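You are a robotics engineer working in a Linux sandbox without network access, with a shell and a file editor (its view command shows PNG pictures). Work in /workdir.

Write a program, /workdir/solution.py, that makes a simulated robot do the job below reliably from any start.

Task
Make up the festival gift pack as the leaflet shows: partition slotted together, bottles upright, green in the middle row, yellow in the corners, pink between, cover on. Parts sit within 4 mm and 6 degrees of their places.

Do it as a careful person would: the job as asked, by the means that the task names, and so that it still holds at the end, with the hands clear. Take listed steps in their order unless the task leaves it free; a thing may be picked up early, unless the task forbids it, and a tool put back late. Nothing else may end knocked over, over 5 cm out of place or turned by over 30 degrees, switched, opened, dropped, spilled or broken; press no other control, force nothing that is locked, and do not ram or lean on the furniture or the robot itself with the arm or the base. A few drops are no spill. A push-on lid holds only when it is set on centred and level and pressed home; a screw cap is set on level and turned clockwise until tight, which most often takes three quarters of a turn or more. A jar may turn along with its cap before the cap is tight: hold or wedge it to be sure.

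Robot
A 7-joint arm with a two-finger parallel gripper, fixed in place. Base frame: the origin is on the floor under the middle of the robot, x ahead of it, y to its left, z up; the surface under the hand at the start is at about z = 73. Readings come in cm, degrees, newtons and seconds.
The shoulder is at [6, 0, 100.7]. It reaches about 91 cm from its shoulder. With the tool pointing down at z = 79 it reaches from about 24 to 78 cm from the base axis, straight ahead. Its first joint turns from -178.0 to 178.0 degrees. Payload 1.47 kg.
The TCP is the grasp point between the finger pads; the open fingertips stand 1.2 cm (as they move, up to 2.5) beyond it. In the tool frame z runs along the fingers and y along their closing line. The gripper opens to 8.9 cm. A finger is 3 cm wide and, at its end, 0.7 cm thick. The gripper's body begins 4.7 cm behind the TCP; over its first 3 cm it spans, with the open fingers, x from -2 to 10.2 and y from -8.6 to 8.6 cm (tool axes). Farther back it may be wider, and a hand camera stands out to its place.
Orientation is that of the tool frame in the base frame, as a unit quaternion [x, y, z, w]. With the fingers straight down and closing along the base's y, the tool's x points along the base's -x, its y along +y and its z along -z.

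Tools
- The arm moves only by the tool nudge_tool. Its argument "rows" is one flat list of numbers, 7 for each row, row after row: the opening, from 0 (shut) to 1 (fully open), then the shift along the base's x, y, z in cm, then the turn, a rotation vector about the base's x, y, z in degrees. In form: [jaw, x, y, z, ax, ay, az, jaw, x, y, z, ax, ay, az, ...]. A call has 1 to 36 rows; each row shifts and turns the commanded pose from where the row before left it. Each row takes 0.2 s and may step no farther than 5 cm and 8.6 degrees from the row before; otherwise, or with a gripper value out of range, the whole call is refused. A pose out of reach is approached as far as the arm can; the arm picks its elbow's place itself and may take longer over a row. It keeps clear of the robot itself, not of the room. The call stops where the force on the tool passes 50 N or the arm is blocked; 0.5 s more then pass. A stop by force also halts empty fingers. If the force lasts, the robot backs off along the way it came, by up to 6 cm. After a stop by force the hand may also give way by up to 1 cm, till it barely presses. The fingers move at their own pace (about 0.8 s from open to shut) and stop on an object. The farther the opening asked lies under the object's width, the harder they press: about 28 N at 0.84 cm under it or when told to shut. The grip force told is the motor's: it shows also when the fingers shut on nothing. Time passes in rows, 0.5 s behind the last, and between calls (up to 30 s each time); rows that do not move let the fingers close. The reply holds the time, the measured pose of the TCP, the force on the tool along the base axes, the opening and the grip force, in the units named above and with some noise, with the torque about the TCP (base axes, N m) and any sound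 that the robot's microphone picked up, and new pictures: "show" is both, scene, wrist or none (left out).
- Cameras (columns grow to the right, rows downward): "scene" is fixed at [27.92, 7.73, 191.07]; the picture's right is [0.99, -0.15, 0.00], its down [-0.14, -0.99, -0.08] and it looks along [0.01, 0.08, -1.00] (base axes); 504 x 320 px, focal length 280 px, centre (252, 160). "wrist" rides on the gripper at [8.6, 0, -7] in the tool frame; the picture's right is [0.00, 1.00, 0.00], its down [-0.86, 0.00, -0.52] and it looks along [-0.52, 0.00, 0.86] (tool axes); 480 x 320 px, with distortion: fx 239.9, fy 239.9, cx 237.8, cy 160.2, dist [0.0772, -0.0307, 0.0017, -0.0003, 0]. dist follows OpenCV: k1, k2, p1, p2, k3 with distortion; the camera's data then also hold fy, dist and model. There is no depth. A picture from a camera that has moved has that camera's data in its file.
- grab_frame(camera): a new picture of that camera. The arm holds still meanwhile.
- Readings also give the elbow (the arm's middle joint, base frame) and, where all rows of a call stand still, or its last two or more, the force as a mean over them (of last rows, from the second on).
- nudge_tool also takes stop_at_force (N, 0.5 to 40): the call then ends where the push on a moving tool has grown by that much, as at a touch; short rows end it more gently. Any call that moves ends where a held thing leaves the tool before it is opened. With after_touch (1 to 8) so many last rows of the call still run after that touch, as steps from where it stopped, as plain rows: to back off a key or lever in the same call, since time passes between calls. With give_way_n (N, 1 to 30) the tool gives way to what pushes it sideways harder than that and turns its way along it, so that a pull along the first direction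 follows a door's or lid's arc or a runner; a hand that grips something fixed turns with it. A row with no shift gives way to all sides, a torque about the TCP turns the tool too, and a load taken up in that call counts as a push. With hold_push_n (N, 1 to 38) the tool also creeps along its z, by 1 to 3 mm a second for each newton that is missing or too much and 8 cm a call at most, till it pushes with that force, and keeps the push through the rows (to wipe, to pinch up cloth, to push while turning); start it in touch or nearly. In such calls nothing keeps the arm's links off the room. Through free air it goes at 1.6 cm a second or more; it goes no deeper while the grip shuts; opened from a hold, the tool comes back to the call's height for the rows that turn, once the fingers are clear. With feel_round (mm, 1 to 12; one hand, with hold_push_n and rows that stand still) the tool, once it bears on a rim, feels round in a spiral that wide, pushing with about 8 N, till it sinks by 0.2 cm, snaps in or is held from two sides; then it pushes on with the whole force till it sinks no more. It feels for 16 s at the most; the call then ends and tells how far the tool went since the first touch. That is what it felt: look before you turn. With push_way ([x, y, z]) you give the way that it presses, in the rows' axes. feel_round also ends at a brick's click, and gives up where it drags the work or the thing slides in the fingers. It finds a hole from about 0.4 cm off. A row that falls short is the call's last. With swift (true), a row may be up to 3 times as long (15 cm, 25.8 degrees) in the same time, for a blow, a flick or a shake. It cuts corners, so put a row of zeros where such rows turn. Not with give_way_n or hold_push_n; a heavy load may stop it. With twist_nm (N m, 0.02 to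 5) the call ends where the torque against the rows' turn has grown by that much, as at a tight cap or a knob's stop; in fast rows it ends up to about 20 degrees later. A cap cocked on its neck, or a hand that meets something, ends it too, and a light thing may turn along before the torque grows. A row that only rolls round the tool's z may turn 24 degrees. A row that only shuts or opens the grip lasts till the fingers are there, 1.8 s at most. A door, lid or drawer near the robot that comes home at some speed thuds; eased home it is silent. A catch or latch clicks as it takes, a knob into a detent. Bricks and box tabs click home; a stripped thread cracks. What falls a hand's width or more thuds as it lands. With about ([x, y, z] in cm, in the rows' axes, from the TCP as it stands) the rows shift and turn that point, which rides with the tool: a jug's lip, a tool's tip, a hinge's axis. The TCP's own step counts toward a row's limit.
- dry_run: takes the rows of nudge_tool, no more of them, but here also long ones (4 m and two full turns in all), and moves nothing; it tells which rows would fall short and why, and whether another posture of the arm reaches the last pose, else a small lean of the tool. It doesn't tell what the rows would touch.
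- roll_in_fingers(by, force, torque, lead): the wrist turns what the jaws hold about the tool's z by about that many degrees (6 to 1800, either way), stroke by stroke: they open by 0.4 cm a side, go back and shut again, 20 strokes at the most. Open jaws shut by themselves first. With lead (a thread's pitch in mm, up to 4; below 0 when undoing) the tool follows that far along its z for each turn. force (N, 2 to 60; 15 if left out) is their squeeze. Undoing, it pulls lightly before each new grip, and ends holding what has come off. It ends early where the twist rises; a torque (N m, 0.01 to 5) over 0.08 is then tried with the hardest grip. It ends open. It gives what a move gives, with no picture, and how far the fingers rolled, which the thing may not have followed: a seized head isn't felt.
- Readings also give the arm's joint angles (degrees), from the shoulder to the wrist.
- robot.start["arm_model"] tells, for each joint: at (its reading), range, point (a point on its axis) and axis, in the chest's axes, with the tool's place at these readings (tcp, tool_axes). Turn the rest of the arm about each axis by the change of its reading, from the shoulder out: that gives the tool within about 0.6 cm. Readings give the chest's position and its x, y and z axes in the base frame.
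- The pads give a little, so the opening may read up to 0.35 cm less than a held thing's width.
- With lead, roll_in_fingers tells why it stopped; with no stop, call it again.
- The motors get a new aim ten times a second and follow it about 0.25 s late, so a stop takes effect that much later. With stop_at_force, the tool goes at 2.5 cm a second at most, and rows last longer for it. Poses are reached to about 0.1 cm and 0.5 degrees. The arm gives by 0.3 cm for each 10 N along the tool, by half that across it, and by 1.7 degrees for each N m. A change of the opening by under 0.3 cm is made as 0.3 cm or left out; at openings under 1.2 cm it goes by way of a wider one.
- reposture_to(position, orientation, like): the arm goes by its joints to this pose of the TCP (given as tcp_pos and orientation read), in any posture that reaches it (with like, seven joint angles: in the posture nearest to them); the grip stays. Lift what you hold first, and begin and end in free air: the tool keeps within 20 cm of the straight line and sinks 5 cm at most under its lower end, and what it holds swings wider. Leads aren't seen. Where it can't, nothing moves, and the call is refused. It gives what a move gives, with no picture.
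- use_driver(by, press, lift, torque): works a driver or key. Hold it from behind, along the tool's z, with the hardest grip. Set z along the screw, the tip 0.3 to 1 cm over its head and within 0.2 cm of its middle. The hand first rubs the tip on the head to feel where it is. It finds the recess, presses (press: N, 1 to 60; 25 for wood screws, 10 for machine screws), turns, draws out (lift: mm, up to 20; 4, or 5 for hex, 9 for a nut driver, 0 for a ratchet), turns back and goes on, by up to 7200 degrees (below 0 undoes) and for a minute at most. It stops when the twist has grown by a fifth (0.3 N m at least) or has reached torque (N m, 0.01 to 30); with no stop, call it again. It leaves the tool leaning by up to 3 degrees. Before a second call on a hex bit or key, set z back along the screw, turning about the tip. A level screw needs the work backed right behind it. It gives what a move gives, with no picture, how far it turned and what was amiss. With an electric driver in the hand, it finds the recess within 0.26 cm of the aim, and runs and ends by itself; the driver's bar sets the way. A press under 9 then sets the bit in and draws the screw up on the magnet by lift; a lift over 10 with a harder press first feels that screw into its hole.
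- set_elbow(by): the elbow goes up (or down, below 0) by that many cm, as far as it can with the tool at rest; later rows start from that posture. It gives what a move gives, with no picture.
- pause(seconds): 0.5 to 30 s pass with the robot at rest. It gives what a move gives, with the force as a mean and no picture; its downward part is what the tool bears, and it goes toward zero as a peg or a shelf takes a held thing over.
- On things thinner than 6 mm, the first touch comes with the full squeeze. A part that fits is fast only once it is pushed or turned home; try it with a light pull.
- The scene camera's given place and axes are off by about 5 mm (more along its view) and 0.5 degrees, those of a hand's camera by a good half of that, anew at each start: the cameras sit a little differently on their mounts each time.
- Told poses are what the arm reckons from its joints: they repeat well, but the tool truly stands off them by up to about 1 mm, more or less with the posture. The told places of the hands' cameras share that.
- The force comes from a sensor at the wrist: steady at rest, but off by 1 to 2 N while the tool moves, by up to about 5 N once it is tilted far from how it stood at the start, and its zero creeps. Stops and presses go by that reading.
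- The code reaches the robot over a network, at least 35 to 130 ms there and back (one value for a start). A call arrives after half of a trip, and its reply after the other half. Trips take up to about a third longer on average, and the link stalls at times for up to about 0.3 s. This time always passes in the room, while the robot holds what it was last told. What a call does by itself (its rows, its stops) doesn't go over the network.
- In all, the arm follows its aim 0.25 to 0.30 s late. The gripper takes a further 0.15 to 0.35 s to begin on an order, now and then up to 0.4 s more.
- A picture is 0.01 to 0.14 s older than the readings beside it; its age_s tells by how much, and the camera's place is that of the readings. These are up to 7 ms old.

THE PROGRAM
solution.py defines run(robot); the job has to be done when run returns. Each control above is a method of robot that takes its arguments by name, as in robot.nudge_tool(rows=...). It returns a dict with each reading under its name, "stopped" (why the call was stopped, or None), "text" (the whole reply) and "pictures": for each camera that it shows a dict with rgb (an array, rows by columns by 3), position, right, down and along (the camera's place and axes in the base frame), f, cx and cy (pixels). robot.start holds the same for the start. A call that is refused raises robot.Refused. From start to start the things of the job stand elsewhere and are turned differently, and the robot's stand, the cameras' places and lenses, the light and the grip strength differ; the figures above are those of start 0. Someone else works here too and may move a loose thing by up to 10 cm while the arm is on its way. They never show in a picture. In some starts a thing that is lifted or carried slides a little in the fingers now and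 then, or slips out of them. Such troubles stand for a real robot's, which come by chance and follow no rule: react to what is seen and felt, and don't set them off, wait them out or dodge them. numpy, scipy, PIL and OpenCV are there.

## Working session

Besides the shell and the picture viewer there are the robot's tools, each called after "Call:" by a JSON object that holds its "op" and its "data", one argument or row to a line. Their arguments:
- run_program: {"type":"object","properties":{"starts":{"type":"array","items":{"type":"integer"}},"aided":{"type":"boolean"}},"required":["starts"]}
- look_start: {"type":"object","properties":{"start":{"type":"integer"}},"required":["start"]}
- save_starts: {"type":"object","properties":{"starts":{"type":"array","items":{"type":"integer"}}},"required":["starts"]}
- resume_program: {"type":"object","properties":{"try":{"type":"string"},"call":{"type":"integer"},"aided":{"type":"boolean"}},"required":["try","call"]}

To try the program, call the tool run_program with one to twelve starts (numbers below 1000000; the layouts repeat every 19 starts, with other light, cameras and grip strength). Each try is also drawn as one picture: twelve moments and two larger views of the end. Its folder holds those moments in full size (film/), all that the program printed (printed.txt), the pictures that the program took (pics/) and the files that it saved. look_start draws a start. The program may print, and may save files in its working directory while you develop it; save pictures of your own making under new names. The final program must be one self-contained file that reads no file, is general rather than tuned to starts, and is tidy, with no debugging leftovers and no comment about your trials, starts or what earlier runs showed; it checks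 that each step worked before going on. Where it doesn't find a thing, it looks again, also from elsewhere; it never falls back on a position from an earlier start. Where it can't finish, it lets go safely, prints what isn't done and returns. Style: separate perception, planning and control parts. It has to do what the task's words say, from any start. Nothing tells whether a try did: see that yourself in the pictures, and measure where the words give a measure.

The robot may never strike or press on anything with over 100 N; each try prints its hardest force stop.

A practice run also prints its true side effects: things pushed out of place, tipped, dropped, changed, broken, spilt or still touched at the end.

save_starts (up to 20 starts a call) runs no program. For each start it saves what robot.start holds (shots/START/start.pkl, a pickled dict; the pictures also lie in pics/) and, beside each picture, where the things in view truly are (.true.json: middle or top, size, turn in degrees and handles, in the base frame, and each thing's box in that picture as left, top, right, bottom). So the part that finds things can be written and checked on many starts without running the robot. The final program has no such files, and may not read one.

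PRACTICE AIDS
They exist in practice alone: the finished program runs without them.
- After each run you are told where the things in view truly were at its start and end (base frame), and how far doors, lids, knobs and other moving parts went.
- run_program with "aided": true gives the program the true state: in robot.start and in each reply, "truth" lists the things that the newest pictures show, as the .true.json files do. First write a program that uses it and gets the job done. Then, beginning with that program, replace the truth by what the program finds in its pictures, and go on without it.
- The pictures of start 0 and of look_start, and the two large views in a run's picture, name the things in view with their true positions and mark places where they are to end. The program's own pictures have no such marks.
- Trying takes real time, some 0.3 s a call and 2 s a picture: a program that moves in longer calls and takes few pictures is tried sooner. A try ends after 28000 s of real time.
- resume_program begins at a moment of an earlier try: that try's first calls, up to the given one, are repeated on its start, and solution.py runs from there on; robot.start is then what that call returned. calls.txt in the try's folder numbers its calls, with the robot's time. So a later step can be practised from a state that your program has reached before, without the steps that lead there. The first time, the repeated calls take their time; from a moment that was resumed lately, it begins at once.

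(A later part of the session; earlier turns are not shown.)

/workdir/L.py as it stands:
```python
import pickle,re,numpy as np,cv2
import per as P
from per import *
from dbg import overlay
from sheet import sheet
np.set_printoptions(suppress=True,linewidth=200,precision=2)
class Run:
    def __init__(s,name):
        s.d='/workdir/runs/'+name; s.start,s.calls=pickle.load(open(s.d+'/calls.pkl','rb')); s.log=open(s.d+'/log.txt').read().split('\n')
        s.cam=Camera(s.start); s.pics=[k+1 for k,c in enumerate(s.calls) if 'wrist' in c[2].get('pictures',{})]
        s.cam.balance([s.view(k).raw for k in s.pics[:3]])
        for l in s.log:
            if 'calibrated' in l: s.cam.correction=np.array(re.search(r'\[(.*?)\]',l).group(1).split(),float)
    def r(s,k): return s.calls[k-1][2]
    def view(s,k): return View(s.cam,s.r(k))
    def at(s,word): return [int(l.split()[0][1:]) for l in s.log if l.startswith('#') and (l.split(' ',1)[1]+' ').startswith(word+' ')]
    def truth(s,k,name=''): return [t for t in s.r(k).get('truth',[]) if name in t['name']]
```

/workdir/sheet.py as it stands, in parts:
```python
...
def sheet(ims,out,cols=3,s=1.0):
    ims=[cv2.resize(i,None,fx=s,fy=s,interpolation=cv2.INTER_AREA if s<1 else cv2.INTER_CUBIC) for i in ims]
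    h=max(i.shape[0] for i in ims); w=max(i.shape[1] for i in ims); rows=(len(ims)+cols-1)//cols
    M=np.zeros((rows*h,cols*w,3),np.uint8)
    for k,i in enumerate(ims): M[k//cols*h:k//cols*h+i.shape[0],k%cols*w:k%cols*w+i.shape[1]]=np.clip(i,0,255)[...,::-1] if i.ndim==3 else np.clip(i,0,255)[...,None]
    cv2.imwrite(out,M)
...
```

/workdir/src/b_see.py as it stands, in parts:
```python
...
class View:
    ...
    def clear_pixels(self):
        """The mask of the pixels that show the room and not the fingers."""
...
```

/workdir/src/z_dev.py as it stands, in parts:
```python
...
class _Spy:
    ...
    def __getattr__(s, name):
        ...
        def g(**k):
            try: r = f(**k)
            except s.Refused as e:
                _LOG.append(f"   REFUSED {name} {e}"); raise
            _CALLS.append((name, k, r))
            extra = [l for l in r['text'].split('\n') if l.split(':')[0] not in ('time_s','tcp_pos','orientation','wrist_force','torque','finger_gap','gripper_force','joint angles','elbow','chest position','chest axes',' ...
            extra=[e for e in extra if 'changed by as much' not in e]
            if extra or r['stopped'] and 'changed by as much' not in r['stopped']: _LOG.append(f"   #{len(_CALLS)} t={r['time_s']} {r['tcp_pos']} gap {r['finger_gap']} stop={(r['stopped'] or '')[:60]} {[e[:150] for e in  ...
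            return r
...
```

```bash
cd /workdir && cat src/d_ctl.py
```

```text
# =============================================================================
# Control: the arm
# =============================================================================
class GiveUp(Exception):
    """The job can't be carried on."""


class Arm:
    """Moves the tool along paths and keeps the latest readings."""

    def __init__(self, robot, camera, planner):
        self.robot, self.camera, self.planner = robot, camera, planner
        self.reply = robot.start
        self.aim = self.pose    # the pose that the arm was last told to hold
        self.opening = self.gap

    @property
    def pose(self):
        return tool_pose(self.reply)

    @property
    def gap(self):
        return self.reply['finger_gap']

    @property
    def force(self):
        return np.array(self.reply.get('mean force', self.reply['wrist_force']), float)

    def follow(self, path, opening=None, rest=0, look=False, **options):
        """Runs through a path's poses, then stands for rest rows. Tells whether nothing stopped it."""
        if opening is not None:
            self.opening = opening
        jaw = min(1.0, self.opening / FULL_GAP)
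        path = list(path) + [path[-1]] * rest
        while path:
            rows, last = [], self.aim
            while path and len(rows) < 36:
                step = steady(last, path[0], 4.9, 8.5)[0]
                turn = (rotation_of(step) * rotation_of(last).inv()).as_rotvec(degrees=True)
                rows.append([jaw, *(step[:3, 3] - last[:3, 3]), *turn])
                last = step
                if np.allclose(step, path[0], atol=1e-6):
                    path.pop(0)
            if look and not path:
                options['show'] = 'wrist'
            self.reply = self.robot.nudge_tool(rows=[float(v) for row in rows for v in row], **options)
            length, turn = separation(last, self.pose)
            if turn > 2.0:
                last = self.pose
            elif self.reply['stopped'] or length > 0.8:
                last = frame(self.pose[:3, 3], turn=rotation_of(last))
            self.aim = last
            if self.reply['stopped']:
                return False
        return True

    def glide(self, goal, pace=2.5, **options):
        return self.follow(straight(self.aim, goal, pace), **options)

    def swing(self, goal, pace=2.8, **options):
        return self.follow(self.planner.swing(self.aim, goal, pace), **options)

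    def feel(self, goal, force, pace=0.4, **options):
        """Creeps toward a goal. Tells whether it touched something on the way."""
        return not self.follow(steady(self.aim, goal, pace), stop_at_force=force, **options)

    def set_fingers(self, opening, rest=3, **options):
        return self.follow([self.aim], opening, rest=rest, **options)

    def travel(self, goal):
        """Takes the empty hand through free air, and brings the elbow back up."""
        try:
            self.reply = self.robot.reposture_to(position=goal[:3, 3].tolist(),
                                                 orientation=rotation_of(goal).as_quat().tolist(),
                                                 like=self.planner.posture(goal).tolist())
            self.aim = goal if separation(goal, self.pose)[0] < 0.3 else self.pose
        except self.robot.Refused:
            self.swing(goal)

    def view(self):
        """What the wrist camera sees now."""
        if 'wrist' not in self.reply.get('pictures', {}):
            self.follow([self.aim], rest=1, look=True)
        return View(self.camera, self.reply)

    def view_from(self, goal, opening=None, pace=2.8):
        self.swing(goal, pace, opening=opening, rest=2, look=True)
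        return self.view()


# =============================================================================
# Control: the job
# =============================================================================
def note(*words):
    pass


class Job:
    def __init__(self, robot):
        self.camera = Camera(robot.start)
        self.planner = Planner(robot.start)
        self.arm = Arm(robot, self.camera, self.planner)
        self.table = TABLE_Z
        self.base = self.rack = self.cover = self.crate = None
        self.waiting = []       # (colour, pose) of the bottles that stand outside the base
        self.packed = []        # the places of the bottles in the base

    # ---- looking -------------------------------------------------------------
    def above(self, position, height, distance, heading=None, lean=29.0):
        point = np.array([*position[:2], self.table + height])
        heading = self.planner.homeward(point) if heading is None else heading
        return self.planner.within_reach(self.planner.looking_at(self.camera, point, distance, heading, lean))

    def view_from(self, pose, opening=None):
        view = self.arm.view_from(pose, opening)
        view.blockers = self.bottles()
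        return view

    def bottles(self):
        return [pose for _, pose in self.waiting] + [self.base @ place.pose for place in self.packed]

    def survey(self):
        self.arm.glide(raised(self.arm.aim, max(0.0, self.table + 39 - self.arm.pose[2, 3])), opening=FULL_GAP)
        views, caps, rack = [], [], None
        for bearing in (40, 0, 80, -40, 20, 60, 120, -20, 100):
            pose = self.above(self.planner.around(bearing, 56, 0), 0, 54)
            self.arm.travel(pose)
            views.append(self.view_from(pose))
            self.camera.balance([view.raw for view in views])
            view = views[-1]
            if self.base is None and (found := find_base(view, self.table + BASE_HEIGHT)):
                self.base = found.pose
            if self.cover is None and (found := find_cover(view, self.table + BOARD + COVER_HEIGHT)):
                self.cover = found.pose
            found = find_rack(view, self.table + BOARD + STRIP_HEIGHT)
            if found and found[0] > 0.5 and (rack is None or found[0] > rack[0]):
                rack = found
            caps += [f.pose[:3, 3] for _, f in find_caps([view], *view.footprint(self.table + BOARD + BOTTLE_HEIGHT))]
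            if len(views) >= 3 and self.base is not None and self.cover is not None and rack and len(caps) >= 10:
                self.rack, self.crate = rack[1], np.median(caps, 0)
                return
        raise GiveUp('not all of the parts could be found')

    def calibrate(self):
        views = []
        centre = self.base[:3, 3]
        for twist, lean, distance, aside in ((0, 0, 33, 0), (80, 0, 33, 7), (80, 29, 29, -7), (0, 29, 27, 0),
                                             (-80, 29, 29, 7), (-80, 0, 33, -7), (0, 15, 34, 9)):
            heading = self.planner.homeward(centre) + twist
            views.append(self.view_from(self.above(centre + aside * unit(heading + 90), BASE_HEIGHT, distance, heading, lean)))
        found = calibrate(self.camera, views, self.base)
        note('calibrated', self.camera.correction, found)
        self.base = found.pose
        self.table = self.base[2, 3] - BASE_HEIGHT

    def count_bottles(self):
        height = BOARD + BOTTLE_HEIGHT
        side = unit(self.planner.bearing(self.crate) + 90)
        self.arm.travel(self.above(self.crate - 4 * side, height, 38))
        views = [self.view_from(self.above(self.crate + k * side - 4 * unit(self.planner.bearing(self.crate)), height, 38), FULL_GAP) for k in (-4, 4)]
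        for view in views:
            view.blockers = []
        caps = find_caps(views, frame((*self.crate[:2], self.table + height)), (28, 28))
        self.waiting = [(colour, found.pose) for colour, found in caps if (np.abs(transform(inverse(self.base), found.pose[:3, 3])[:2]) > LIP_HALF).any()]
        note('bottles', [(c, f.pose[:3, 3], round(f.support, 2)) for c, f in caps])

    def check_base(self, view):
        found = fit([view], BaseShape, self.base, (0.5, 0.5, 0, 0, 0, 2))
        note('base', found)
        if found.support < 0.5 or found.matches < 30:
            found = find_base(view, self.base[2, 3])
            note('base again', found)
            if not found:
                raise GiveUp('the base is lost')
            turn = 180 * round(wrap(yaw_of(found.pose) - yaw_of(self.base)) / 180)
            found = fit([view], BaseShape, frame((*found.pose[:2, 3], self.base[2, 3]), yaw_of(found.pose) + turn), (0.5, 0.5, 0, 0, 0, 2))
        self.base = found.pose

    # ---- picking -------------------------------------------------------------
    def choose_grip(self, part, headings, leans, depth, lift):
        options = [(lean, grip_pose(part, heading, lean, depth)) for heading in headings for lean in leans]
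        return min(options, key=lambda o: 0.15 * abs(o[0]) + self.planner.strain([o[1], raised(o[1], lift)]))

    def pick_strip(self, kind):
        top = BOARD + STRIP_HEIGHT
        heading = yaw_of(self.rack) + 180 * round(wrap(self.planner.homeward(self.rack[:3, 3]) - yaw_of(self.rack)) / 180)
        self.arm.travel(raised(self.above(self.rack[:3, 3], top, 24, heading), 7))
        for aside in (0, 4, -4):
            view = self.view_from(self.above(transform(self.rack, (0, aside, 0)), top, 24, heading), FULL_GAP)
            strips = find_strips(view, frame((*self.rack[:2, 3], self.table + top), heading), (6, 6), 6)
            note('strips', [(k, p[:3, 3], yaw_of(p)) for k, p in strips])
            strips = [p for k, p in strips if k == kind]
            if strips:
                break
        else:
            raise GiveUp('no strip')
        part = max(strips, key=lambda p: apart(p, self.cover))
        view = self.view_from(self.above(part[:3, 3], top, 21, yaw_of(part)))
        found = fit([view], StripShape(kind), part, (0.5, 0.5, 0, 0, 0, 2), (0.3, 0.15))
        note('strip', found)
        part = found.pose
        beside = transform(inverse(self.cover), part[:3, 3])
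        tight = abs(beside[1]) - COVER_HALF[1] < 3.2
        depth = 1.15 if tight else 1.6
        lean, grip = self.choose_grip(part, [yaw_of(part), yaw_of(part) + 180], (0, 8, 16, 24, -8, -16, -24), depth, 8)
        away = self.cover[:3, 1] * np.sign(beside[1]) * (0.25 if tight else 0)
        view = self.view_from(shifted(grip, away + [0, 0, depth + 1.5 + (3 if tight else 0)]), 1.4)
        found = fit([view], StripShape(kind), part, (0, 0.3, 0, 0, 0, 0), (0.3, 0.15))
        note('strip hover', lean, found)
        part = found.pose
        grip = grip_pose(part, yaw_of(grip), lean, depth)
        if self.arm.feel(shifted(grip, away), 5.0):
            note('touched')
            self.arm.glide(raised(self.arm.aim, 12))
            return None
        self.arm.follow([grip], 0.0, rest=4, look=True)
        held = inverse(self.arm.pose) @ part
        note('gripped', self.arm.gap)
        self.arm.follow(straight(self.arm.aim, shifted(self.arm.aim, away + [0, 0, 7.5]), 1.0), rest=2, look=True)
        return held

    def pick_bottle(self, colour):
        height = BOARD + BOTTLE_HEIGHT
        choices = [k for k, (c, _) in enumerate(self.waiting) if c == colour]
        if not choices:
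            self.count_bottles()
            return None
        _, part = self.waiting.pop(min(choices, key=lambda k: apart(self.waiting[k][1], self.base)))
        depth = 1.9
        lean, grip = self.choose_grip(part, [self.planner.homeward(part[:3, 3])], (0, 6, 12, 18, 24, 30), depth, 13.5)
        first = shifted(grip, 5 * unit(yaw_of(grip)) + [0, 0, 11])
        self.arm.travel(first)
        views = [self.view_from(first, 4.8), self.view_from(raised(grip, depth + 2.0))]
        found = fit(views, CapShape, part, (0.5, 0.5, 0.5, 0, 0, 0), (0.4, 0.2, 0.1))
        note('cap', lean, found)
        if found.support < 0.6:
            self.arm.glide(raised(self.arm.aim, 10))
            self.count_bottles()
            return None
        part = found.pose
        grip = grip_pose(part, yaw_of(grip), lean, depth)
        if self.arm.feel(grip, 5.0):
            note('touched')
            self.arm.glide(raised(self.arm.aim, 12))
            return None
        self.arm.follow([grip], 0.0, rest=4, look=True)
        held = inverse(self.arm.pose) @ part
        note('gripped', self.arm.gap)
        self.arm.follow(straight(self.arm.aim, raised(self.arm.aim, 13.5), 1.5), rest=2, look=True)
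        return held

    def pick_cover(self):
        top = BOARD + COVER_HEIGHT
        pose = self.above(self.cover[:3, 3], top, 26)
        self.arm.travel(raised(pose, 4))
        view = self.view_from(pose, FULL_GAP)
        found = find_cover(view, self.table + top)
        note('cover', found)
        part = fit([view], CoverShape, found.pose, (0.5, 0.5, 0.3, 0, 0, 2)).pose
        depth = -0.9
        lean, grip = self.choose_grip(part, [yaw_of(part) + 36 * k for k in range(10)], (0, 6, 12, 18, 24, 30, 36), depth, 5)
        view = self.view_from(raised(grip, 4.5), 6.0)
        found = fit([view], CoverShape, part, (0.3, 0.3, 0.3, 0, 0, 1))
        note('cover hover', lean, found)
        part = found.pose
        grip = grip_pose(part, yaw_of(grip), lean, -0.3 - FINGER_HALF_WIDTH * math.sin(math.radians(lean)))
        if self.arm.feel(grip, 5.0):
            note('touched')
            self.arm.glide(raised(self.arm.aim, 12))
            return None
        self.arm.follow([grip], 0.0, rest=4, look=True)
        held = inverse(self.arm.pose) @ part
        note('gripped', self.arm.gap)
        self.arm.follow(straight(self.arm.aim, raised(self.arm.aim, 4), 1.0), rest=2, look=True)
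        position = self.arm.pose[:3, 3]
        inner = self.planner.around(self.planner.bearing(position), min(self.planner.radius(position), 56), position[2] + 10.5)
        self.arm.swing(shifted(self.arm.aim, inner - position), 2.0, rest=2, look=True)
        return held

    # ---- placing -------------------------------------------------------------
    def insert(self, goal):
        """Lowers the held part to its seat, yielding to what pushes it aside. Returns the height left."""
        arm = self.arm
        tare = arm.force
        for _ in range(8):
            line = frame((*arm.aim[:2, 3], goal[2, 3]), turn=rotation_of(goal))
            slow = raised(line, min(arm.aim[2, 3] - goal[2, 3], 0.4))
            free = arm.follow(steady(arm.aim, slow, 0.35) + steady(slow, raised(line, -0.5), 0.15), stop_at_force=3.5)
            left = arm.pose[2, 3] - goal[2, 3]
            note('down', not free, arm.pose[:3, 3] - goal[:3, 3])
            if left < 0.3:
                return left
            step, stuck = np.array([0, 0, -0.12]), 0
            while stuck < 8:
                arm.follow([shifted(arm.aim, step)], rest=3)
                load = arm.force - tare
                left = arm.pose[2, 3] - goal[2, 3]
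                note('  press', arm.pose[:3, 3] - goal[:3, 3], load, arm.reply['torque'])
                if load[2] < 0.7 and step[2] < 0 and np.linalg.norm(load[:2]) < 1:
                    break
                stuck += 1
                step = np.r_[np.clip(0.06 * load[:2], -0.1, 0.1), -0.12 if load[2] < 2.8 else 0.0 if load[2] < 4 else 0.08]
            else:
                return left
        return left

    def place(self, place, held, height, opening):
        note('held', place.kind, held[:3, 3])
        if place.kind in COLOURS:
            seat = self.base @ place.pose
            turns = [self.planner.homeward(seat[:3, 3]) - yaw_of(seat @ inverse(held))]
        else:
            turns = [0, 180]
        turn = min(turns, key=lambda t: self.planner.strain([self.base @ place.pose @ frame(yaw=t) @ inverse(held)]))

        def goal():
            return self.base @ place.pose @ frame(yaw=turn) @ inverse(held)

        carry = self.table + 14.3 + height - (self.base @ place.pose)[2, 3]
        over = raised(goal(), carry)
        if self.arm.pose[2, 3] < over[2, 3] - 1:
            self.arm.glide(self.planner.within_reach(raised(self.arm.aim, over[2, 3] - self.arm.pose[2, 3])), 2.0)
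        eye = (over @ self.camera.mount)[:3, 3]
        station = self.base[:3, 3] - 11 * unit(yaw_of(over)) * (1 - tilt_of(over) / 35) - eye
        station[2] = max(0.0, self.table + 34 - eye[2])
        view = self.view_from(shifted(over, station))
        if place.kind in COLOURS:
            view.blockers.append(view.tool @ held)
        self.check_base(view)
        entry = {'long': 5.2, 'short': 6.0, 'cover': 8.0}.get(place.kind, 6.0)
        self.arm.follow(self.planner.swing(self.arm.aim, raised(goal(), carry), 2.0)
                        + straight(raised(goal(), carry), raised(goal(), entry + 0.8), 2.0), rest=2, look=True)
        note('over', (inverse(goal()) @ self.arm.pose)[:3, 3])
        left = self.insert(goal())
        self.arm.view()
        if left > 1.5:
            raise GiveUp('jam')
        self.arm.set_fingers(opening)
        self.arm.glide(raised(self.arm.aim, 7), 1.5, rest=2, look=True)
        self.arm.glide(raised(self.arm.aim, self.table + 27 - self.arm.pose[2, 3]))

    def run(self):
        self.survey()
        self.calibrate()
        for place in partition_places():
            held = None
            for _ in range(3):
                if held is None:
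                    held = self.pick_strip(place.kind)
            self.place(place, held, STRIP_HEIGHT, 1.8)
        self.count_bottles()
        for place in bottle_places():
            held = None
            for _ in range(3):
                if held is None:
                    held = self.pick_bottle(place.kind)
            self.place(place, held, BOTTLE_HEIGHT, 4.6)
            self.packed.append(place)
        held = self.pick_cover()
        self.place(cover_place(), held, COVER_HEIGHT, 6.0)


def run(robot):
    try:
        Job(robot).run()
    except GiveUp as trouble:
        print('Not done:', trouble)
```

```bash
cd /workdir && cat dbg.py sheet.py; for s in 0 2 3 4 5 6; do echo == $s; grep -n "bottles" runs/013_start$s/log.txt | cut -c1-700; done; ls runs/013_start0 runs/013_start4/film
```

```text
import cv2,numpy as np
def overlay(P,view,shape,pose,reach=.15,zoom=4,size=None,gain=300):
    t=P.trace(view,shape,pose,reach); e=shape.edges(P.transform(P.inverse(pose),view.eye[:3,3]))
    uv=view.project(P.transform(pose,e.points)); im=np.clip(view.rgb*gain*(0.75+.25*view.clear_pixels()[...,None]),0,255).astype(np.uint8)
    im=cv2.resize(im,None,fx=zoom,fy=zoom,interpolation=cv2.INTER_CUBIC)
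    for u in (uv+.5)*zoom: cv2.circle(im,(int(u[0]),int(u[1])),1,(0,0,255),-1)
    er=t.errors(pose) if len(t.points) else []
    for u,r in zip((t.pixels+.5)*zoom,er): cv2.circle(im,(int(u[0]),int(u[1])),1,(0,255,255) if abs(r)<.9 else (255,0,0),-1)
    if size:
        c=((view.project(pose[:3,3])+.5)*zoom).astype(int); im=np.pad(im,((size,size),(size,size),(0,0)))[c[1]+size//2:c[1]+size//2+size,c[0]+size//2:c[0]+size//2+size]
    return im
import pickle,sys,cv2,numpy as np
def sheet(ims,out,cols=3,s=1.0):
    ims=[cv2.resize(i,None,fx=s,fy=s,interpolation=cv2.INTER_AREA if s<1 else cv2.INTER_CUBIC) for i in ims]
    h=max(i.shape[0] for i in ims); w=max(i.shape[1] for i in ims); rows=(len(ims)+cols-1)//cols
    M=np.zeros((rows*h,cols*w,3),np.uint8)
    for k,i in enumerate(ims): M[k//cols*h:k//cols*h+i.shape[0],k%cols*w:k%cols*w+i.shape[1]]=np.clip(i,0,255)[...,::-1] if i.ndim==3 else np.clip(i,0,255)[...,None]
    cv2.imwrite(out,M)
if __name__=='__main__':
    S=pickle.load(open(sys.argv[1],'rb'))
    sheet([r['pictures']['wrist']['rgb'] for n,r in S],sys.argv[2])
== 0
48:#98 bottles ((green [59.85 23.44 86.33] 1.00) (green [41.61  7.75 86.38] 0.89) (green [48.9  14.59 86.46] 0.88) (green [54.43 18.13 86.31] 0.94) (pink [60.22  1.4  86.37] 1.00) (pink [63.56  6.69 86.45] 1.00) (pink [71.04 12.06 86.35] 0.89) (yellow [65.41 17.77 86.32] 0.87) (yellow [49.19  1.79 86.34] 0.85) (yellow [60.02 12.44 86.39] 0.91) (yellow [54.59  7.12 86.65] 0.90))
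91:#192 bottles ((yellow [65.48 17.79 86.13] 0.88) (yellow [49.22  1.82 86.4 ] 0.86) (yellow [60.02 12.45 86.35] 0.91) (yellow [54.6   7.12 86.57] 0.82))
92:#195 bottles ((yellow [65.45 17.76 86.23] 0.89) (yellow [49.2   1.8  86.35] 0.85) (yellow [54.6   7.11 86.61] 0.89) (yellow [60.   12.43 86.37] 0.90))
93:#198 bottles ((yellow [65.47 17.81 86.1 ] 0.89) (yellow [49.15  1.81 86.25] 0.84) (yellow [59.99 12.47 86.27] 0.91) (yellow [54.58  7.14 86.48] 0.85))
== 2
50:#108 bottles ((green [ 32.19 -25.85  86.4 ] 0.95) (green [ 39.64 -24.29  86.51] 0.85) (green [ 47.01 -22.75  86.42] 0.75) (green [ 54.4  -21.2   86.44] 0.89) (pink [ 33.88 -42.98  86.45] 0.95) (pink [ 42.86 -39.84  86.58] 1.00) (pink [ 50.24 -39.68  86.61] 1.00) (pink [ 57.68 -36.77  86.38] 0.94) (yellow [ 41.17 -32.04  86.61] 0.73) (yellow [ 56.02 -28.95  86.4 ] 0.84) (yellow [ 48.6  -30.54  86.96] 0.80))
117:#254 bottles ()
118:#257 bottles ()
119:#260 bottles ()
== 3
61:#115 bottles ((green [40.49 25.88 86.62] 0.95) (green [46.35 30.72 86.62] 0.75) (green [56.49 40.72 86.67] 0.99) (green [52.16 35.51 86.53] 0.64) (pink [56.4  18.28 86.46] 0.99) (pink [62.31 23.08 86.4 ] 1.00) (pink [68.14 27.91 86.56] 0.95) (yellow [44.55 20.12 86.45] 0.86) (yellow [57.01 31.32 86.75] 0.94) (yellow [63.06 34.07 86.6 ] 0.85) (yellow [51.33 24.51 86.64] 0.85))
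112:#217 bottles ((green [33.63 48.76 86.56] 0.88) (pink [38.77 50.31 86.59] 0.92) (yellow [44.57 20.15 86.52] 0.81) (yellow [63.05 34.09 86.6 ] 0.85) (yellow [51.35 24.56 86.76] 0.81) (yellow [56.99 31.33 86.84] 0.89))
113:#220 bottles ((green [33.55 48.82 86.45] 0.88) (pink [38.69 50.41 86.41] 0.94) (yellow [44.54 20.1  86.39] 0.86) (yellow [63.1  34.11 86.45] 0.88) (yellow [51.34 24.52 86.56] 0.81) (yellow [57.01 31.33 86.71] 0.86))
114:#223 bottles ((green [33.63 48.74 86.6 ] 0.86) (pink [38.73 50.35 86.5 ] 0.94) (yellow [44.54 20.1  86.42] 0.83) (yellow [63.06 34.08 86.56] 0.88) (yellow [51.34 24.53 86.68] 0.82) (yellow [57.   31.32 86.78] 0.91))
== 4
55:#105 bottles ((green [47.18  4.24 86.56] 0.96) (green [51.43 10.51 86.37] 0.98) (green [60.09 23.01 86.39] 1.00) (green [55.78 16.76 86.44] 0.95) (pink [60.27 -4.81 86.5 ] 0.92) (pink [64.62  1.4  86.39] 0.99) (pink [68.91  7.69 86.45] 1.00) (pink [73.24 13.92 86.4 ] 0.92) (yellow [66.68 18.54 86.17] 0.87) (yellow [53.69 -0.28 86.41] 0.83) (yellow [57.99  6.03 86.96] 0.76) (yellow [62.33 12.23 86.41] 0.92))
== 5
60:#110 bottles ((green [52.02 27.71 86.44] 0.80) (green [62.06 39.02 86.54] 0.88) (green [47.02 21.99 86.48] 0.96) (green [56.91 33.64 85.55] 0.61) (pink [63.99 17.08 86.3 ] 0.99) (pink [69.03 22.8  86.27] 1.00) (pink [74.04 28.5  86.4 ] 0.95) (yellow [68.03 33.81 86.35] 0.85) (yellow [52.95 16.72 86.34] 0.89) (yellow [57.95 22.41 86.59] 0.82) (yellow [63.   28.1  86.57] 0.93))
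112:#213 bottles ((green [45.1  47.44 86.4 ] 0.84) (green [62.3  39.26 86.46] 0.89) (green [49.45 50.42 86.47] 0.90) (pink [37.85 48.42 86.48] 0.94) (pink [42.18 51.42 86.63] 0.90) (yellow [68.03 33.82 86.31] 0.85) (yellow [57.94 22.44 86.55] 0.79) (yellow [52.95 16.73 86.36] 0.89) (yellow [62.99 28.12 86.54] 0.91))
113:#216 bottles ((green [45.14 47.4  86.46] 0.86) (green [62.29 39.25 86.5 ] 0.92) (green [49.46 50.42 86.47] 0.90) (pink [37.89 48.38 86.53] 0.94) (pink [42.19 51.42 86.64] 0.90) (yellow [68.02 33.81 86.35] 0.85) (yellow [52.96 16.76 86.47] 0.89) (yellow [57.93 22.45 86.69] 0.77) (yellow [62.99 28.11 86.59] 0.93))
114:#219 bottles ((green [45.12 47.39 86.45] 0.86) (green [49.44 50.42 86.45] 0.91) (green [62.29 39.23 86.51] 0.89) (pink [37.87 48.36 86.53] 0.94) (pink [42.18 51.41 86.64] 0.90) (yellow [68.   33.79 86.38] 0.84) (yellow [52.95 16.72 86.4 ] 0.88) (yellow [57.94 22.42 86.6 ] 0.82) (yellow [62.98 28.1  86.58] 0.91))
== 6
50:#100 bottles ((green [41.73 12.21 86.47] 0.99) (green [46.79 17.82 86.27] 0.87) (green [57.1  28.93 86.39] 0.93) (green [51.9  23.48 86.08] 0.80) (pink [58.53  7.   86.44] 0.96) (pink [63.66 12.59 86.47] 1.00) (pink [68.79 18.15 86.37] 0.93) (yellow [52.61 12.44 86.66] 0.77) (yellow [47.58  6.91 86.57] 0.88) (yellow [62.92 23.58 86.27] 0.86) (yellow [57.8  17.98 86.61] 0.90))
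101:#202 bottles ((green [35.35 39.13 86.26] 0.88) (green [39.34 42.68 86.15] 0.85) (yellow [62.99 23.62 86.03] 0.88) (yellow [52.63 12.44 86.5 ] 0.72) (yellow [47.51  6.82 86.25] 0.89) (yellow [57.81 18.   86.43] 0.91))
102:#205 bottles ((green [35.41 39.05 86.34] 0.85) (green [39.44 42.51 86.35] 0.81) (pink [31.91 43.01 86.36] 0.95) (yellow [62.94 23.56 86.25] 0.85) (yellow [52.62 12.44 86.65] 0.80) (yellow [47.56  6.87 86.48] 0.89) (yellow [57.79 17.97 86.52] 0.90))
103:#208 bottles ((green [35.37 39.13 86.27] 0.86) (green [39.45 42.54 86.37] 0.78) (yellow [62.95 23.61 86.18] 0.82) (yellow [52.63 12.47 86.64] 0.80) (yellow [47.55  6.9  86.42] 0.87) (yellow [57.8  18.01 86.56] 0.90))
runs/013_start0:
calls.pkl
calls.txt
film
film.png
log.txt
pics
printed.txt
solution.py

runs/013_start4/film:
00_0s.png
01_24s.png
02_68s.png
03_89s.png
04_117s.png
05_171s.png
06_214s.png
07_299s.png
08_375s.png
09_467s.png
10_642s.png
11_688s.png
```

```bash
cd /workdir && cat runs/013_start4/log.txt | cut -c1-210 | head -150
```

```text
#14 calibrated [ 0.04 -0.12 -0.09 -0.4   0.29 -0.1 ] [[30.2  38.82 79.18] yaw 35.5 tilt 0.0 sup 0.97 n 1643 sd [0.   0.   0.01 0.   0.   0.02]]
#16 strips ((long [10.43 56.87 79.98] -47.49) (long [ 8.71 55.35 79.98] -47.49) (short [ 7.05 53.75 79.98] -47.49) (short [ 5.4  52.15 79.98] -47.49) (short [ 3.67 50.63 79.98] -47.49))
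#17 strip [[ 8.79 55.3  79.98] yaw -47.3 tilt 0.0 sup 0.92 n 99 sd [0.02 0.01 0.   0.   0.   0.04]]
#18 strip hover 0 [[ 8.78 55.29 79.98] yaw -47.3 tilt 0.0 sup 0.75 n 74 sd [0. 0. 0. 0. 0. 0.]]
#20 gripped 0.27
#21 held long [ 0.04 -0.01  0.81]
#23 base [[30.26 38.85 79.18] yaw 35.5 tilt 0.0 sup 0.99 n 230 sd [0.01 0.01 0.   0.   0.   0.07]]
#24 over [-0.03  0.02 -5.97]
#25 down True [-0.    0.05  5.69]
#26   press [-0.02  0.05  5.53] [-0.04 -0.18  0.2 ] (0.06 -0.02 0.00)
#27 down True [0.02 0.02 0.65]
#28   press [0.02 0.02 0.65] [-0.16 -0.65  3.13] (0.23 -0.22 -0.03)
#29   press [0.01 0.01 0.65] [-0.02 -0.67  3.78] (0.19 -0.15 0.01)
#30   press [-0.01 -0.06  0.63] [-0.18  0.22  3.68] (0.00 -0.06 0.01)
#31   press [-0.   -0.06  0.62] [-0.48  0.23  3.74] (-0.21 0.24 0.02)
#32   press [-0.   -0.06  0.62] [-0.17  0.24  3.6 ] (0.20 -0.29 -0.02)
#33   press [-0.   -0.06  0.62] [-0.01 -0.02  3.72] (0.19 -0.24 0.00)
#34   press [-0.   -0.06  0.62] [-0.04 -0.01  3.52] (0.14 -0.23 0.01)
#35   press [-0.01 -0.06  0.62] [-0.25 -0.05  3.63] (0.15 -0.20 -0.01)
#41 strips ((short [ 3.67 50.63 79.98] -47.49) (short [ 7.19 53.75 79.98] -47.49) (short [ 5.47 52.08 79.98] -47.49) (long [10.43 56.87 79.98] -47.49))
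#42 strip [[10.47 56.84 79.98] yaw -47.3 tilt 0.0 sup 0.92 n 99 sd [0.02 0.01 0.   0.   0.   0.04]]
#43 strip hover 0 [[10.46 56.84 79.98] yaw -47.3 tilt 0.0 sup 0.77 n 76 sd [0. 0. 0. 0. 0. 0.]]
#45 gripped 0.27
#46 held long [-0.01  0.02  1.26]
#48 base [[30.25 38.86 79.18] yaw 35.5 tilt 0.0 sup 0.99 n 232 sd [0.01 0.01 0.   0.   0.   0.06]]
#49 over [ 0.03  0.05 -5.96]
#50 down True [ 0.01 -0.05 -0.02]
#56 strips ((short [ 3.6  50.56 79.98] -47.49) (short [ 5.4  52.15 79.98] -47.49) (short [ 7.19 53.75 79.98] -47.49))
#57 strip [[ 3.75 50.58 79.98] yaw -47.3 tilt 0.0 sup 0.96 n 75 sd [0.03 0.01 0.   0.   0.   0.08]]
#58 strip hover 0 [[ 3.75 50.58 79.98] yaw -47.3 tilt 0.0 sup 0.79 n 62 sd [0. 0. 0. 0. 0. 0.]]
#60 gripped 0.27
#61 held short [ 0.04 -0.03  0.83]
#63 base [[30.17 38.84 79.18] yaw 35.5 tilt 0.0 sup 0.91 n 231 sd [0.01 0.01 0.   0.   0.   0.05]]
#64 over [ 0.06 -0.06 -6.79]
#65 down True [-0.01  0.02  5.14]
#66   press [0.01 0.   5.08] [ 0.77 -0.62  1.43] (0.05 -0.03 -0.01)
#67   press [0.03 0.   4.83] [-0.12  0.23  0.02] (0.00 -0.04 0.00)
#68 down True [ 0.02 -0.08  0.02]
#74 strips ((short [ 5.47 52.08 79.98] -47.49) (short [ 7.12 53.68 79.98] -47.49))
#75 strip [[ 5.4  52.18 79.98] yaw -47.3 tilt 0.0 sup 1.00 n 78 sd [0.05 0.01 0.   0.   0.   0.07]]
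#76 strip hover 0 [[ 5.39 52.17 79.98] yaw -47.3 tilt 0.0 sup 0.86 n 67 sd [0. 0. 0. 0. 0. 0.]]
#78 gripped 0.27
#79 held short [ 0.   -0.02  0.82]
#81 base [[30.18 38.83 79.18] yaw 35.5 tilt 0.0 sup 0.92 n 233 sd [0.01 0.01 0.   0.   0.   0.05]]
#82 over [-0.01 -0.01 -6.79]
#83 down True [-0.03  0.01 -0.01]
#89 strips ((short [ 7.12 53.82 79.98] -47.49))
#90 strip [[ 7.1  53.72 79.98] yaw -47.3 tilt 0.0 sup 0.96 n 75 sd [0.03 0.01 0.   0.   0.   0.07]]
#91 strip hover 0 [[ 7.11 53.72 79.98] yaw -47.3 tilt 0.0 sup 0.86 n 67 sd [0. 0. 0. 0. 0. 0.]]
#93 gripped 0.27
#94 held short [-0.05 -0.01  0.88]
#96 base [[30.16 38.83 79.18] yaw 35.5 tilt 0.0 sup 0.89 n 226 sd [0.01 0.01 0.   0.   0.   0.05]]
#97 over [ 0.04 -0.04 -6.82]
#98 down True [-0.04 -0.04  0.  ]
#105 bottles ((green [47.18  4.24 86.56] 0.96) (green [51.43 10.51 86.37] 0.98) (green [60.09 23.01 86.39] 1.00) (green [55.78 16.76 86.44] 0.95) (pink [60.27 -4.81 86.5 ] 0.92) (pink [64.62  1.4  86.39] 0.99) 
#108 cap 0 [[55.86 16.79 86.39] yaw -0.0 tilt 0.0 sup 0.95 n 79 sd [0.02 0.01 0.03 0.   0.   0.  ]]
#110 gripped 2.89
#111 held green [-0.02 -0.04  0.52]
#112 base [[30.22 38.89 79.18] yaw 35.5 tilt 0.0 sup 0.94 n 179 sd [0.01 0.01 0.   0.   0.   0.06]]
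#113 over [ 0.01  0.07 -6.77]
#114 down True [0.01 0.02 0.01]
#121 cap 0 [[60.2  23.05 86.44] yaw -0.0 tilt 0.0 sup 0.95 n 80 sd [0.01 0.01 0.02 0.   0.   0.  ]]
#123 gripped 2.89
#124 held green [ 0.01 -0.04  0.53]
#125 base [[30.21 38.9  79.18] yaw 35.5 tilt 0.0 sup 0.92 n 180 sd [0.01 0.01 0.   0.   0.   0.07]]
#126 over [-0.09  0.03 -6.78]
#127 down True [ 0.05 -0.02  0.06]
#134 cap 0 [[51.53 10.55 86.38] yaw -0.0 tilt 0.0 sup 0.99 n 82 sd [0.01 0.01 0.02 0.   0.   0.  ]]
#136 gripped 2.89
#137 held green [ 0.01 -0.01  0.57]
#138 base [[30.24 38.89 79.18] yaw 35.5 tilt 0.0 sup 0.93 n 176 sd [0.01 0.01 0.   0.   0.   0.06]]
#139 over [-0.01 -0.03 -6.77]
#140 down True [-0.01  0.08  0.01]
#147 cap 0 [[47.26  4.29 86.47] yaw -0.0 tilt 0.0 sup 0.94 n 78 sd [0.02 0.01 0.02 0.   0.   0.  ]]
#149 gripped 2.89
#150 held green [0.01 0.05 0.56]
#151 base [[30.21 38.9  79.18] yaw 35.5 tilt 0.0 sup 0.91 n 181 sd [0.01 0.01 0.   0.   0.   0.06]]
#152 over [ 0.03 -0.   -6.78]
#153 down True [0.06 0.08 0.08]
#160 cap 0 [[69.04  7.67 86.43] yaw -0.0 tilt 0.0 sup 0.95 n 79 sd [0.02 0.01 0.03 0.   0.   0.  ]]
#162 gripped 2.89
#163 held pink [ 0.04 -0.01  0.55]
#164 base [[30.2  38.91 79.18] yaw 35.5 tilt 0.0 sup 0.93 n 170 sd [0.01 0.01 0.   0.   0.   0.06]]
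#165 over [-0.02 -0.   -6.87]
#166 down True [-0.03 -0.01  0.07]
#173 cap 12 [[73.27 13.94 86.33] yaw -0.0 tilt 0.0 sup 0.82 n 84 sd [0.01 0.01 0.02 0.   0.   0.  ]]
#175 gripped 2.89
#176 held pink [ 0.44 -0.03  0.52]
#177 base [[30.19 38.88 79.18] yaw 35.5 tilt 0.0 sup 0.91 n 161 sd [0.01 0.01 0.   0.   0.   0.07]]
#178 over [ 1.38 -0.   -6.67]
#179 down True [-0.02  0.03 -0.03]
#186 cap 0 [[64.7   1.43 86.4 ] yaw -0.0 tilt 0.0 sup 0.98 n 81 sd [0.02 0.01 0.02 0.   0.   0.  ]]
#188 gripped 2.89
#189 held pink [-0.03 -0.33  0.58]
#190 base [[30.23 38.9  79.18] yaw 35.5 tilt 0.0 sup 0.90 n 148 sd [0.01 0.01 0.   0.   0.   0.08]]
#191 over [-0.3   0.32 -6.8 ]
#192 down True [ 0.01 -0.3   3.69]
#193   press [ 0.03 -0.3   3.69] [-1.89  1.9   0.4 ] (0.19 0.10 -0.01)
#194   press [-0.03 -0.23  3.47] [-0.55  0.76  0.53] (0.05 -0.12 0.01)
#195 down True [-0.08 -0.19  0.01]
#202 cap 0 [[60.36 -4.81 86.38] yaw -0.0 tilt 0.0 sup 0.96 n 80 sd [0.01 0.01 0.02 0.   0.   0.  ]]
#204 gripped 2.89
#205 held pink [-0.   -0.    0.53]
#206 base [[30.22 38.93 79.18] yaw 35.4 tilt 0.0 sup 0.88 n 130 sd [0.01 0.01 0.   0.   0.   0.08]]
#207 over [-0.03  0.04 -6.75]
#208 down True [ 0.08  0.04 -0.02]
#215 cap 0 [[62.42 12.24 86.34] yaw -0.0 tilt 0.0 sup 0.94 n 78 sd [0.01 0.01 0.02 0.   0.   0.  ]]
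#217 gripped 2.89
#218 held yellow [ 0.05 -0.03  0.53]
#219 base [[30.24 38.9  79.18] yaw 35.5 tilt 0.0 sup 0.91 n 126 sd [0.01 0.01 0.   0.   0.   0.06]]
#220 over [-0.04 -0.01 -6.75]
#221 down True [ 0.05  0.03 -0.04]
#228 cap 0 [[66.73 18.48 86.35] yaw -0.0 tilt 0.0 sup 0.90 n 75 sd [0.02 0.01 0.03 0.   0.   0.  ]]
#230 gripped 2.89
#231 held yellow [-0.03 -0.05  0.53]
#232 base [[30.21 38.91 79.18] yaw 35.5 tilt 0.0 sup 0.92 n 109 sd [0.01 0.01 0.   0.   0.   0.07]]
#233 over [ 0.01  0.06 -6.76]
#234 down True [ 0.09 -0.    0.63]
#235   press [ 0.08 -0.05  0.63] [0.3  0.92 3.64] (0.13 -0.11 0.00)
#236   press [ 0.09 -0.04  0.63] [0.26 0.7  4.26] (0.09 -0.06 0.00)
#237   press [0.11 0.04 0.63] [-0.16 -0.43  2.72] (-0.04 -0.04 0.01)
#238   press [0.12 0.04 0.63] [-0.07 -0.5   3.93] (0.02 -0.07 0.01)
#239   press [0.12 0.04 0.63] [ 0.05 -0.31  4.26] (0.06 -0.03 0.01)
#240   press [ 0.09 -0.01  0.63] [0.17 0.21 3.  ] (0.14 -0.10 0.00)
#241   press [ 0.1  -0.    0.63] [-0.15 -0.3   1.92] (0.10 -0.07 0.01)
#242   press [ 0.1  -0.    0.63] [-0.28 -0.85  4.13] (0.08 -0.07 0.01)
#249 cap 0 [[58.1   6.01 86.35] yaw -0.0 tilt 0.0 sup 0.89 n 74 sd [0.02 0.01 0.03 0.   0.   0.  ]]
#251 gripped 2.89
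#252 held yellow [-0.02  0.02  0.5 ]
#253 base [[30.22 38.91 79.18] yaw 35.4 tilt 0.0 sup 0.92 n 98 sd [0.01 0.01 0.   0.   0.   0.08]]
#254 over [ 0.01  0.   -6.75]
#255 down True [ 0.08  0.03 -0.04]
#262 cap 0 [[53.8  -0.27 86.43] yaw -0.0 tilt 0.0 sup 0.90 n 75 sd [0.02 0.01 0.03 0.   0.   0.  ]]
#264 gripped 2.89
#265 held yellow [0.02 0.02 0.49]
#266 base [[30.23 38.9  79.18] yaw 35.4 tilt 0.0 sup 0.91 n 83 sd [0.01 0.01 0.   0.   0.   0.1 ]]
#267 over [-0.05 -0.04 -6.8 ]
#268 down True [-0.05  0.05  0.09]
#274 cover [[18.45 64.19 83.  ] yaw -47.3 tilt 0.0 sup 1.00 n 152 sd [0.01 0.01 0.04 0.   0.   0.04]]
#275 cover hover 0 [[18.4  64.3  82.97] yaw -47.3 tilt 0.0 sup 1.00 n 113 sd [0.01 0.01 0.02 0.   0.   0.04]]
#277 gripped 3.57
#279 held cover [ 0.02 -0.1   2.82]
#280 base [[30.32 38.81 79.18] yaw 35.5 tilt 0.0 sup 0.50 n 58 sd [0.01 0.01 0.   0.   0.   0.15]]
#281 over [ 0.05 -0.02 -8.86]
#282 down True [0.07 0.02 0.68]
#283   press [0.09 0.04 0.66] [-0.43 -0.19  3.15] (-0.06 0.00 0.04)
#284   press [0.09 0.04 0.66] [-0.27  0.08  3.93] (-0.27 -0.07 -0.03)
#285   press [0.08 0.03 0.66] [-0.4   0.08  4.18] (0.10 -0.18 -0.15)
#286   press [0.07 0.02 0.66] [-0.55  0.17  2.6 ] (0.12 -0.08 0.04)
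#287   press [-0.01  0.03  0.67] [ 0.8  -0.81  4.27] (-0.13 -0.10 0.05)
```

```bash
cd /workdir && cat > t20.py <<'E'
from L import *
ims=[]
for s in (0,2,3,5,6):
    R=Run(f'013_start{s}'); k=R.at('bottles')[0]
    for j in (k-1,k):
        v=R.view(j); im=np.ascontiguousarray(np.clip(v.rgb*320*(0.6+.4*v.clear_pixels()[...,None]),0,255).astype(np.uint8)); cv2.putText(im,f'{s}:{j}',(4,20),0,.7,(255,0,0),2); ims.append(im)
sheet(ims,'v/a.png',4,.9)
R=Run('013_start4')
for k in range(184,190): print(k,R.calls[k-1][0],R.r(k)['tcp_pos'],R.r(k)['joint angles'],R.r(k)['wrist_force'],R.r(k)['finger_gap'],R.r(k)['stopped'])
E
python t20.py
```

```text
184 reposture_to [59.6, 1.59, 97.9] [3.2, 12.1, -1.8, 100.0, 0.5, 67.7, -0.1] [-1.0, -0.1, -0.1] 4.6 None
185 nudge_tool [59.62, 0.97, 98.0] [2.9, 12.6, -2.0, 99.0, 0.3, 68.8, -0.6] [-0.7, -0.3, -0.3] 4.9 None
186 nudge_tool [64.65, 1.09, 90.9] [2.7, 25.5, -1.8, 92.5, 0.7, 62.4, -0.7] [-1.0, -0.3, -0.3] 4.9 None
187 nudge_tool [64.74, 1.09, 86.98] [2.6, 28.2, -1.8, 95.2, 0.8, 57.1, -0.8] [-0.4, 0.0, -0.4] 4.9 None
188 nudge_tool [64.74, 1.1, 86.98] [2.6, 28.1, -1.8, 95.2, 0.8, 57.1, -0.8] [-0.6, 0.0, -0.2] 2.89 None
189 nudge_tool [64.68, 1.09, 100.44] [2.5, 22.8, -1.8, 80.8, 0.5, 76.9, -0.7] [-0.4, -0.2, -2.2] 2.89 None
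```

View /workdir/v/a.png

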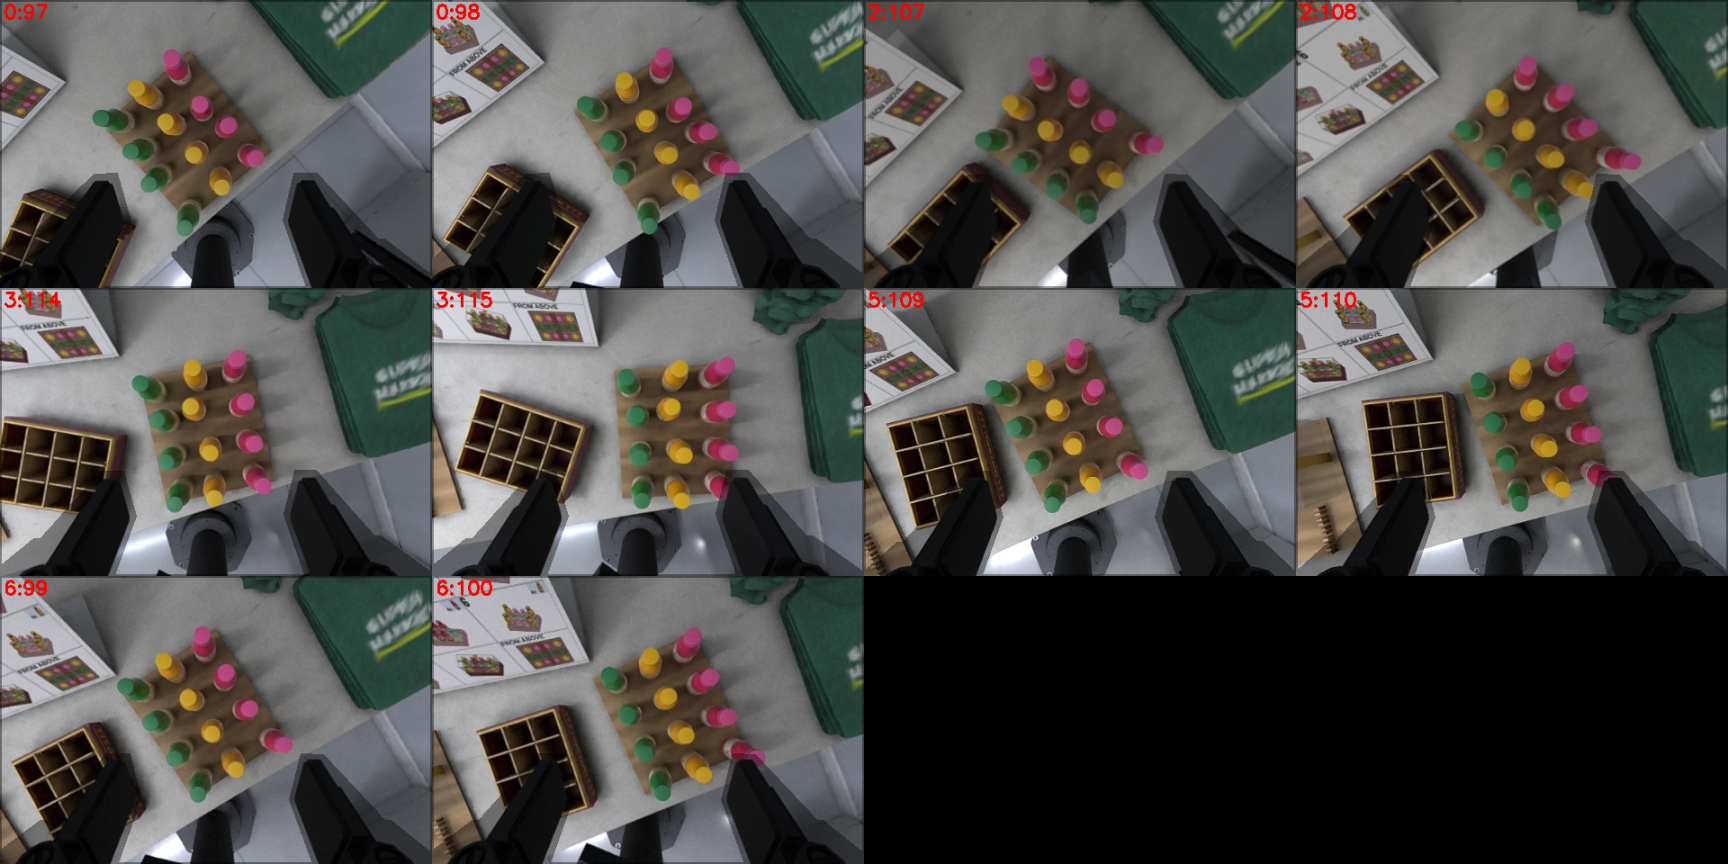

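```bash
cd /workdir && cat > t21.py <<'E'
from L import *
import glob,os
R=Run('013_start0')
print(len(R.start['truth']));
for t in R.start['truth']: print({k:t[k] for k in t if k in('name','centre','yaw','tilt','size')})
print(R.start['truth'][0].keys())
E
python t21.py; ls runs
```

```text
16
{'name': 'gift pack base', 'centre': [31.3, 34.1, 76.0], 'size': [23.1, 17.8, 6.0], 'yaw': 71.0, 'tilt': 0}
{'name': 'gift pack cover', 'centre': [16.3, 65.4, 79.5], 'size': [22.9, 17.6, 11.5], 'yaw': -38.0, 'tilt': 0}
{'name': 'long partition strip', 'centre': [8.3, 55.0, 76.8], 'size': [20.7, 0.3, 6.0], 'yaw': -38.0, 'tilt': 0}
{'name': 'long partition strip', 'centre': [9.7, 56.8, 76.8], 'size': [20.7, 0.3, 6.0], 'yaw': -38.0, 'tilt': 0}
{'name': 'short partition strip', 'centre': [4.1, 49.6, 76.8], 'size': [15.4, 0.3, 6.0], 'yaw': -38.0, 'tilt': 0}
{'name': 'short partition strip', 'centre': [5.5, 51.4, 76.8], 'size': [15.4, 0.3, 6.0], 'yaw': -38.0, 'tilt': 0}
{'name': 'short partition strip', 'centre': [6.9, 53.2, 76.8], 'size': [15.4, 0.3, 6.0], 'yaw': -38.0, 'tilt': 0}
{'name': 'mango sherbet bottle', 'centre': [49.2, 1.7, 80.0], 'size': [4.5, 4.5, 12.4], 'yaw': 72.0, 'tilt': 0}
{'name': 'rose sherbet bottle', 'centre': [54.8, -4.0, 80.0], 'size': [4.5, 4.5, 12.4], 'yaw': 63.0, 'tilt': 0}
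{'name': 'rose sherbet bottle', 'centre': [60.3, 1.3, 80.0], 'size': [4.5, 4.5, 12.4], 'yaw': 45.0, 'tilt': 0}
{'name': 'mango sherbet bottle', 'centre': [54.6, 7.0, 80.0], 'size': [4.5, 4.5, 12.4], 'yaw': 54.0, 'tilt': 0}
{'name': 'khus sherbet bottle', 'centre': [41.6, 7.7, 80.0], 'size': [4.5, 4.5, 12.4], 'yaw': -62.0, 'tilt': 0}
{'name': 'khus sherbet bottle', 'centre': [48.9, 14.6, 80.0], 'size': [4.5, 4.5, 12.4], 'yaw': 51.0, 'tilt': 0}
{'name': 'khus sherbet bottle', 'centre': [54.5, 18.0, 80.0], 'size': [4.5, 4.5, 12.4], 'yaw': 45.0, 'tilt': 0}
{'name': 'khus sherbet bottle', 'centre': [59.9, 23.4, 80.0], 'size': [4.5, 4.5, 12.4], 'yaw': 27.0, 'tilt': 0}
{'name': 'mango sherbet bottle', 'centre': [60.1, 12.3, 80.0], 'size': [4.5, 4.5, 12.4], 'yaw': 36.0, 'tilt': 0}
dict_keys(['name', 'centre', 'size', 'yaw', 'tilt', 'foot_top_z'])
002_start1
003_start0
004_start0
005_start0
006_start1
006_start11
006_start14
006_start16
006_start2
006_start3
006_start8
006_start9
007_start0
007_start1
008_start0
008_start1
009_start0
010_start0
010_start1
011_start0
012_start0
013_start0
013_start2
013_start3
013_start4
013_start5
013_start6
```

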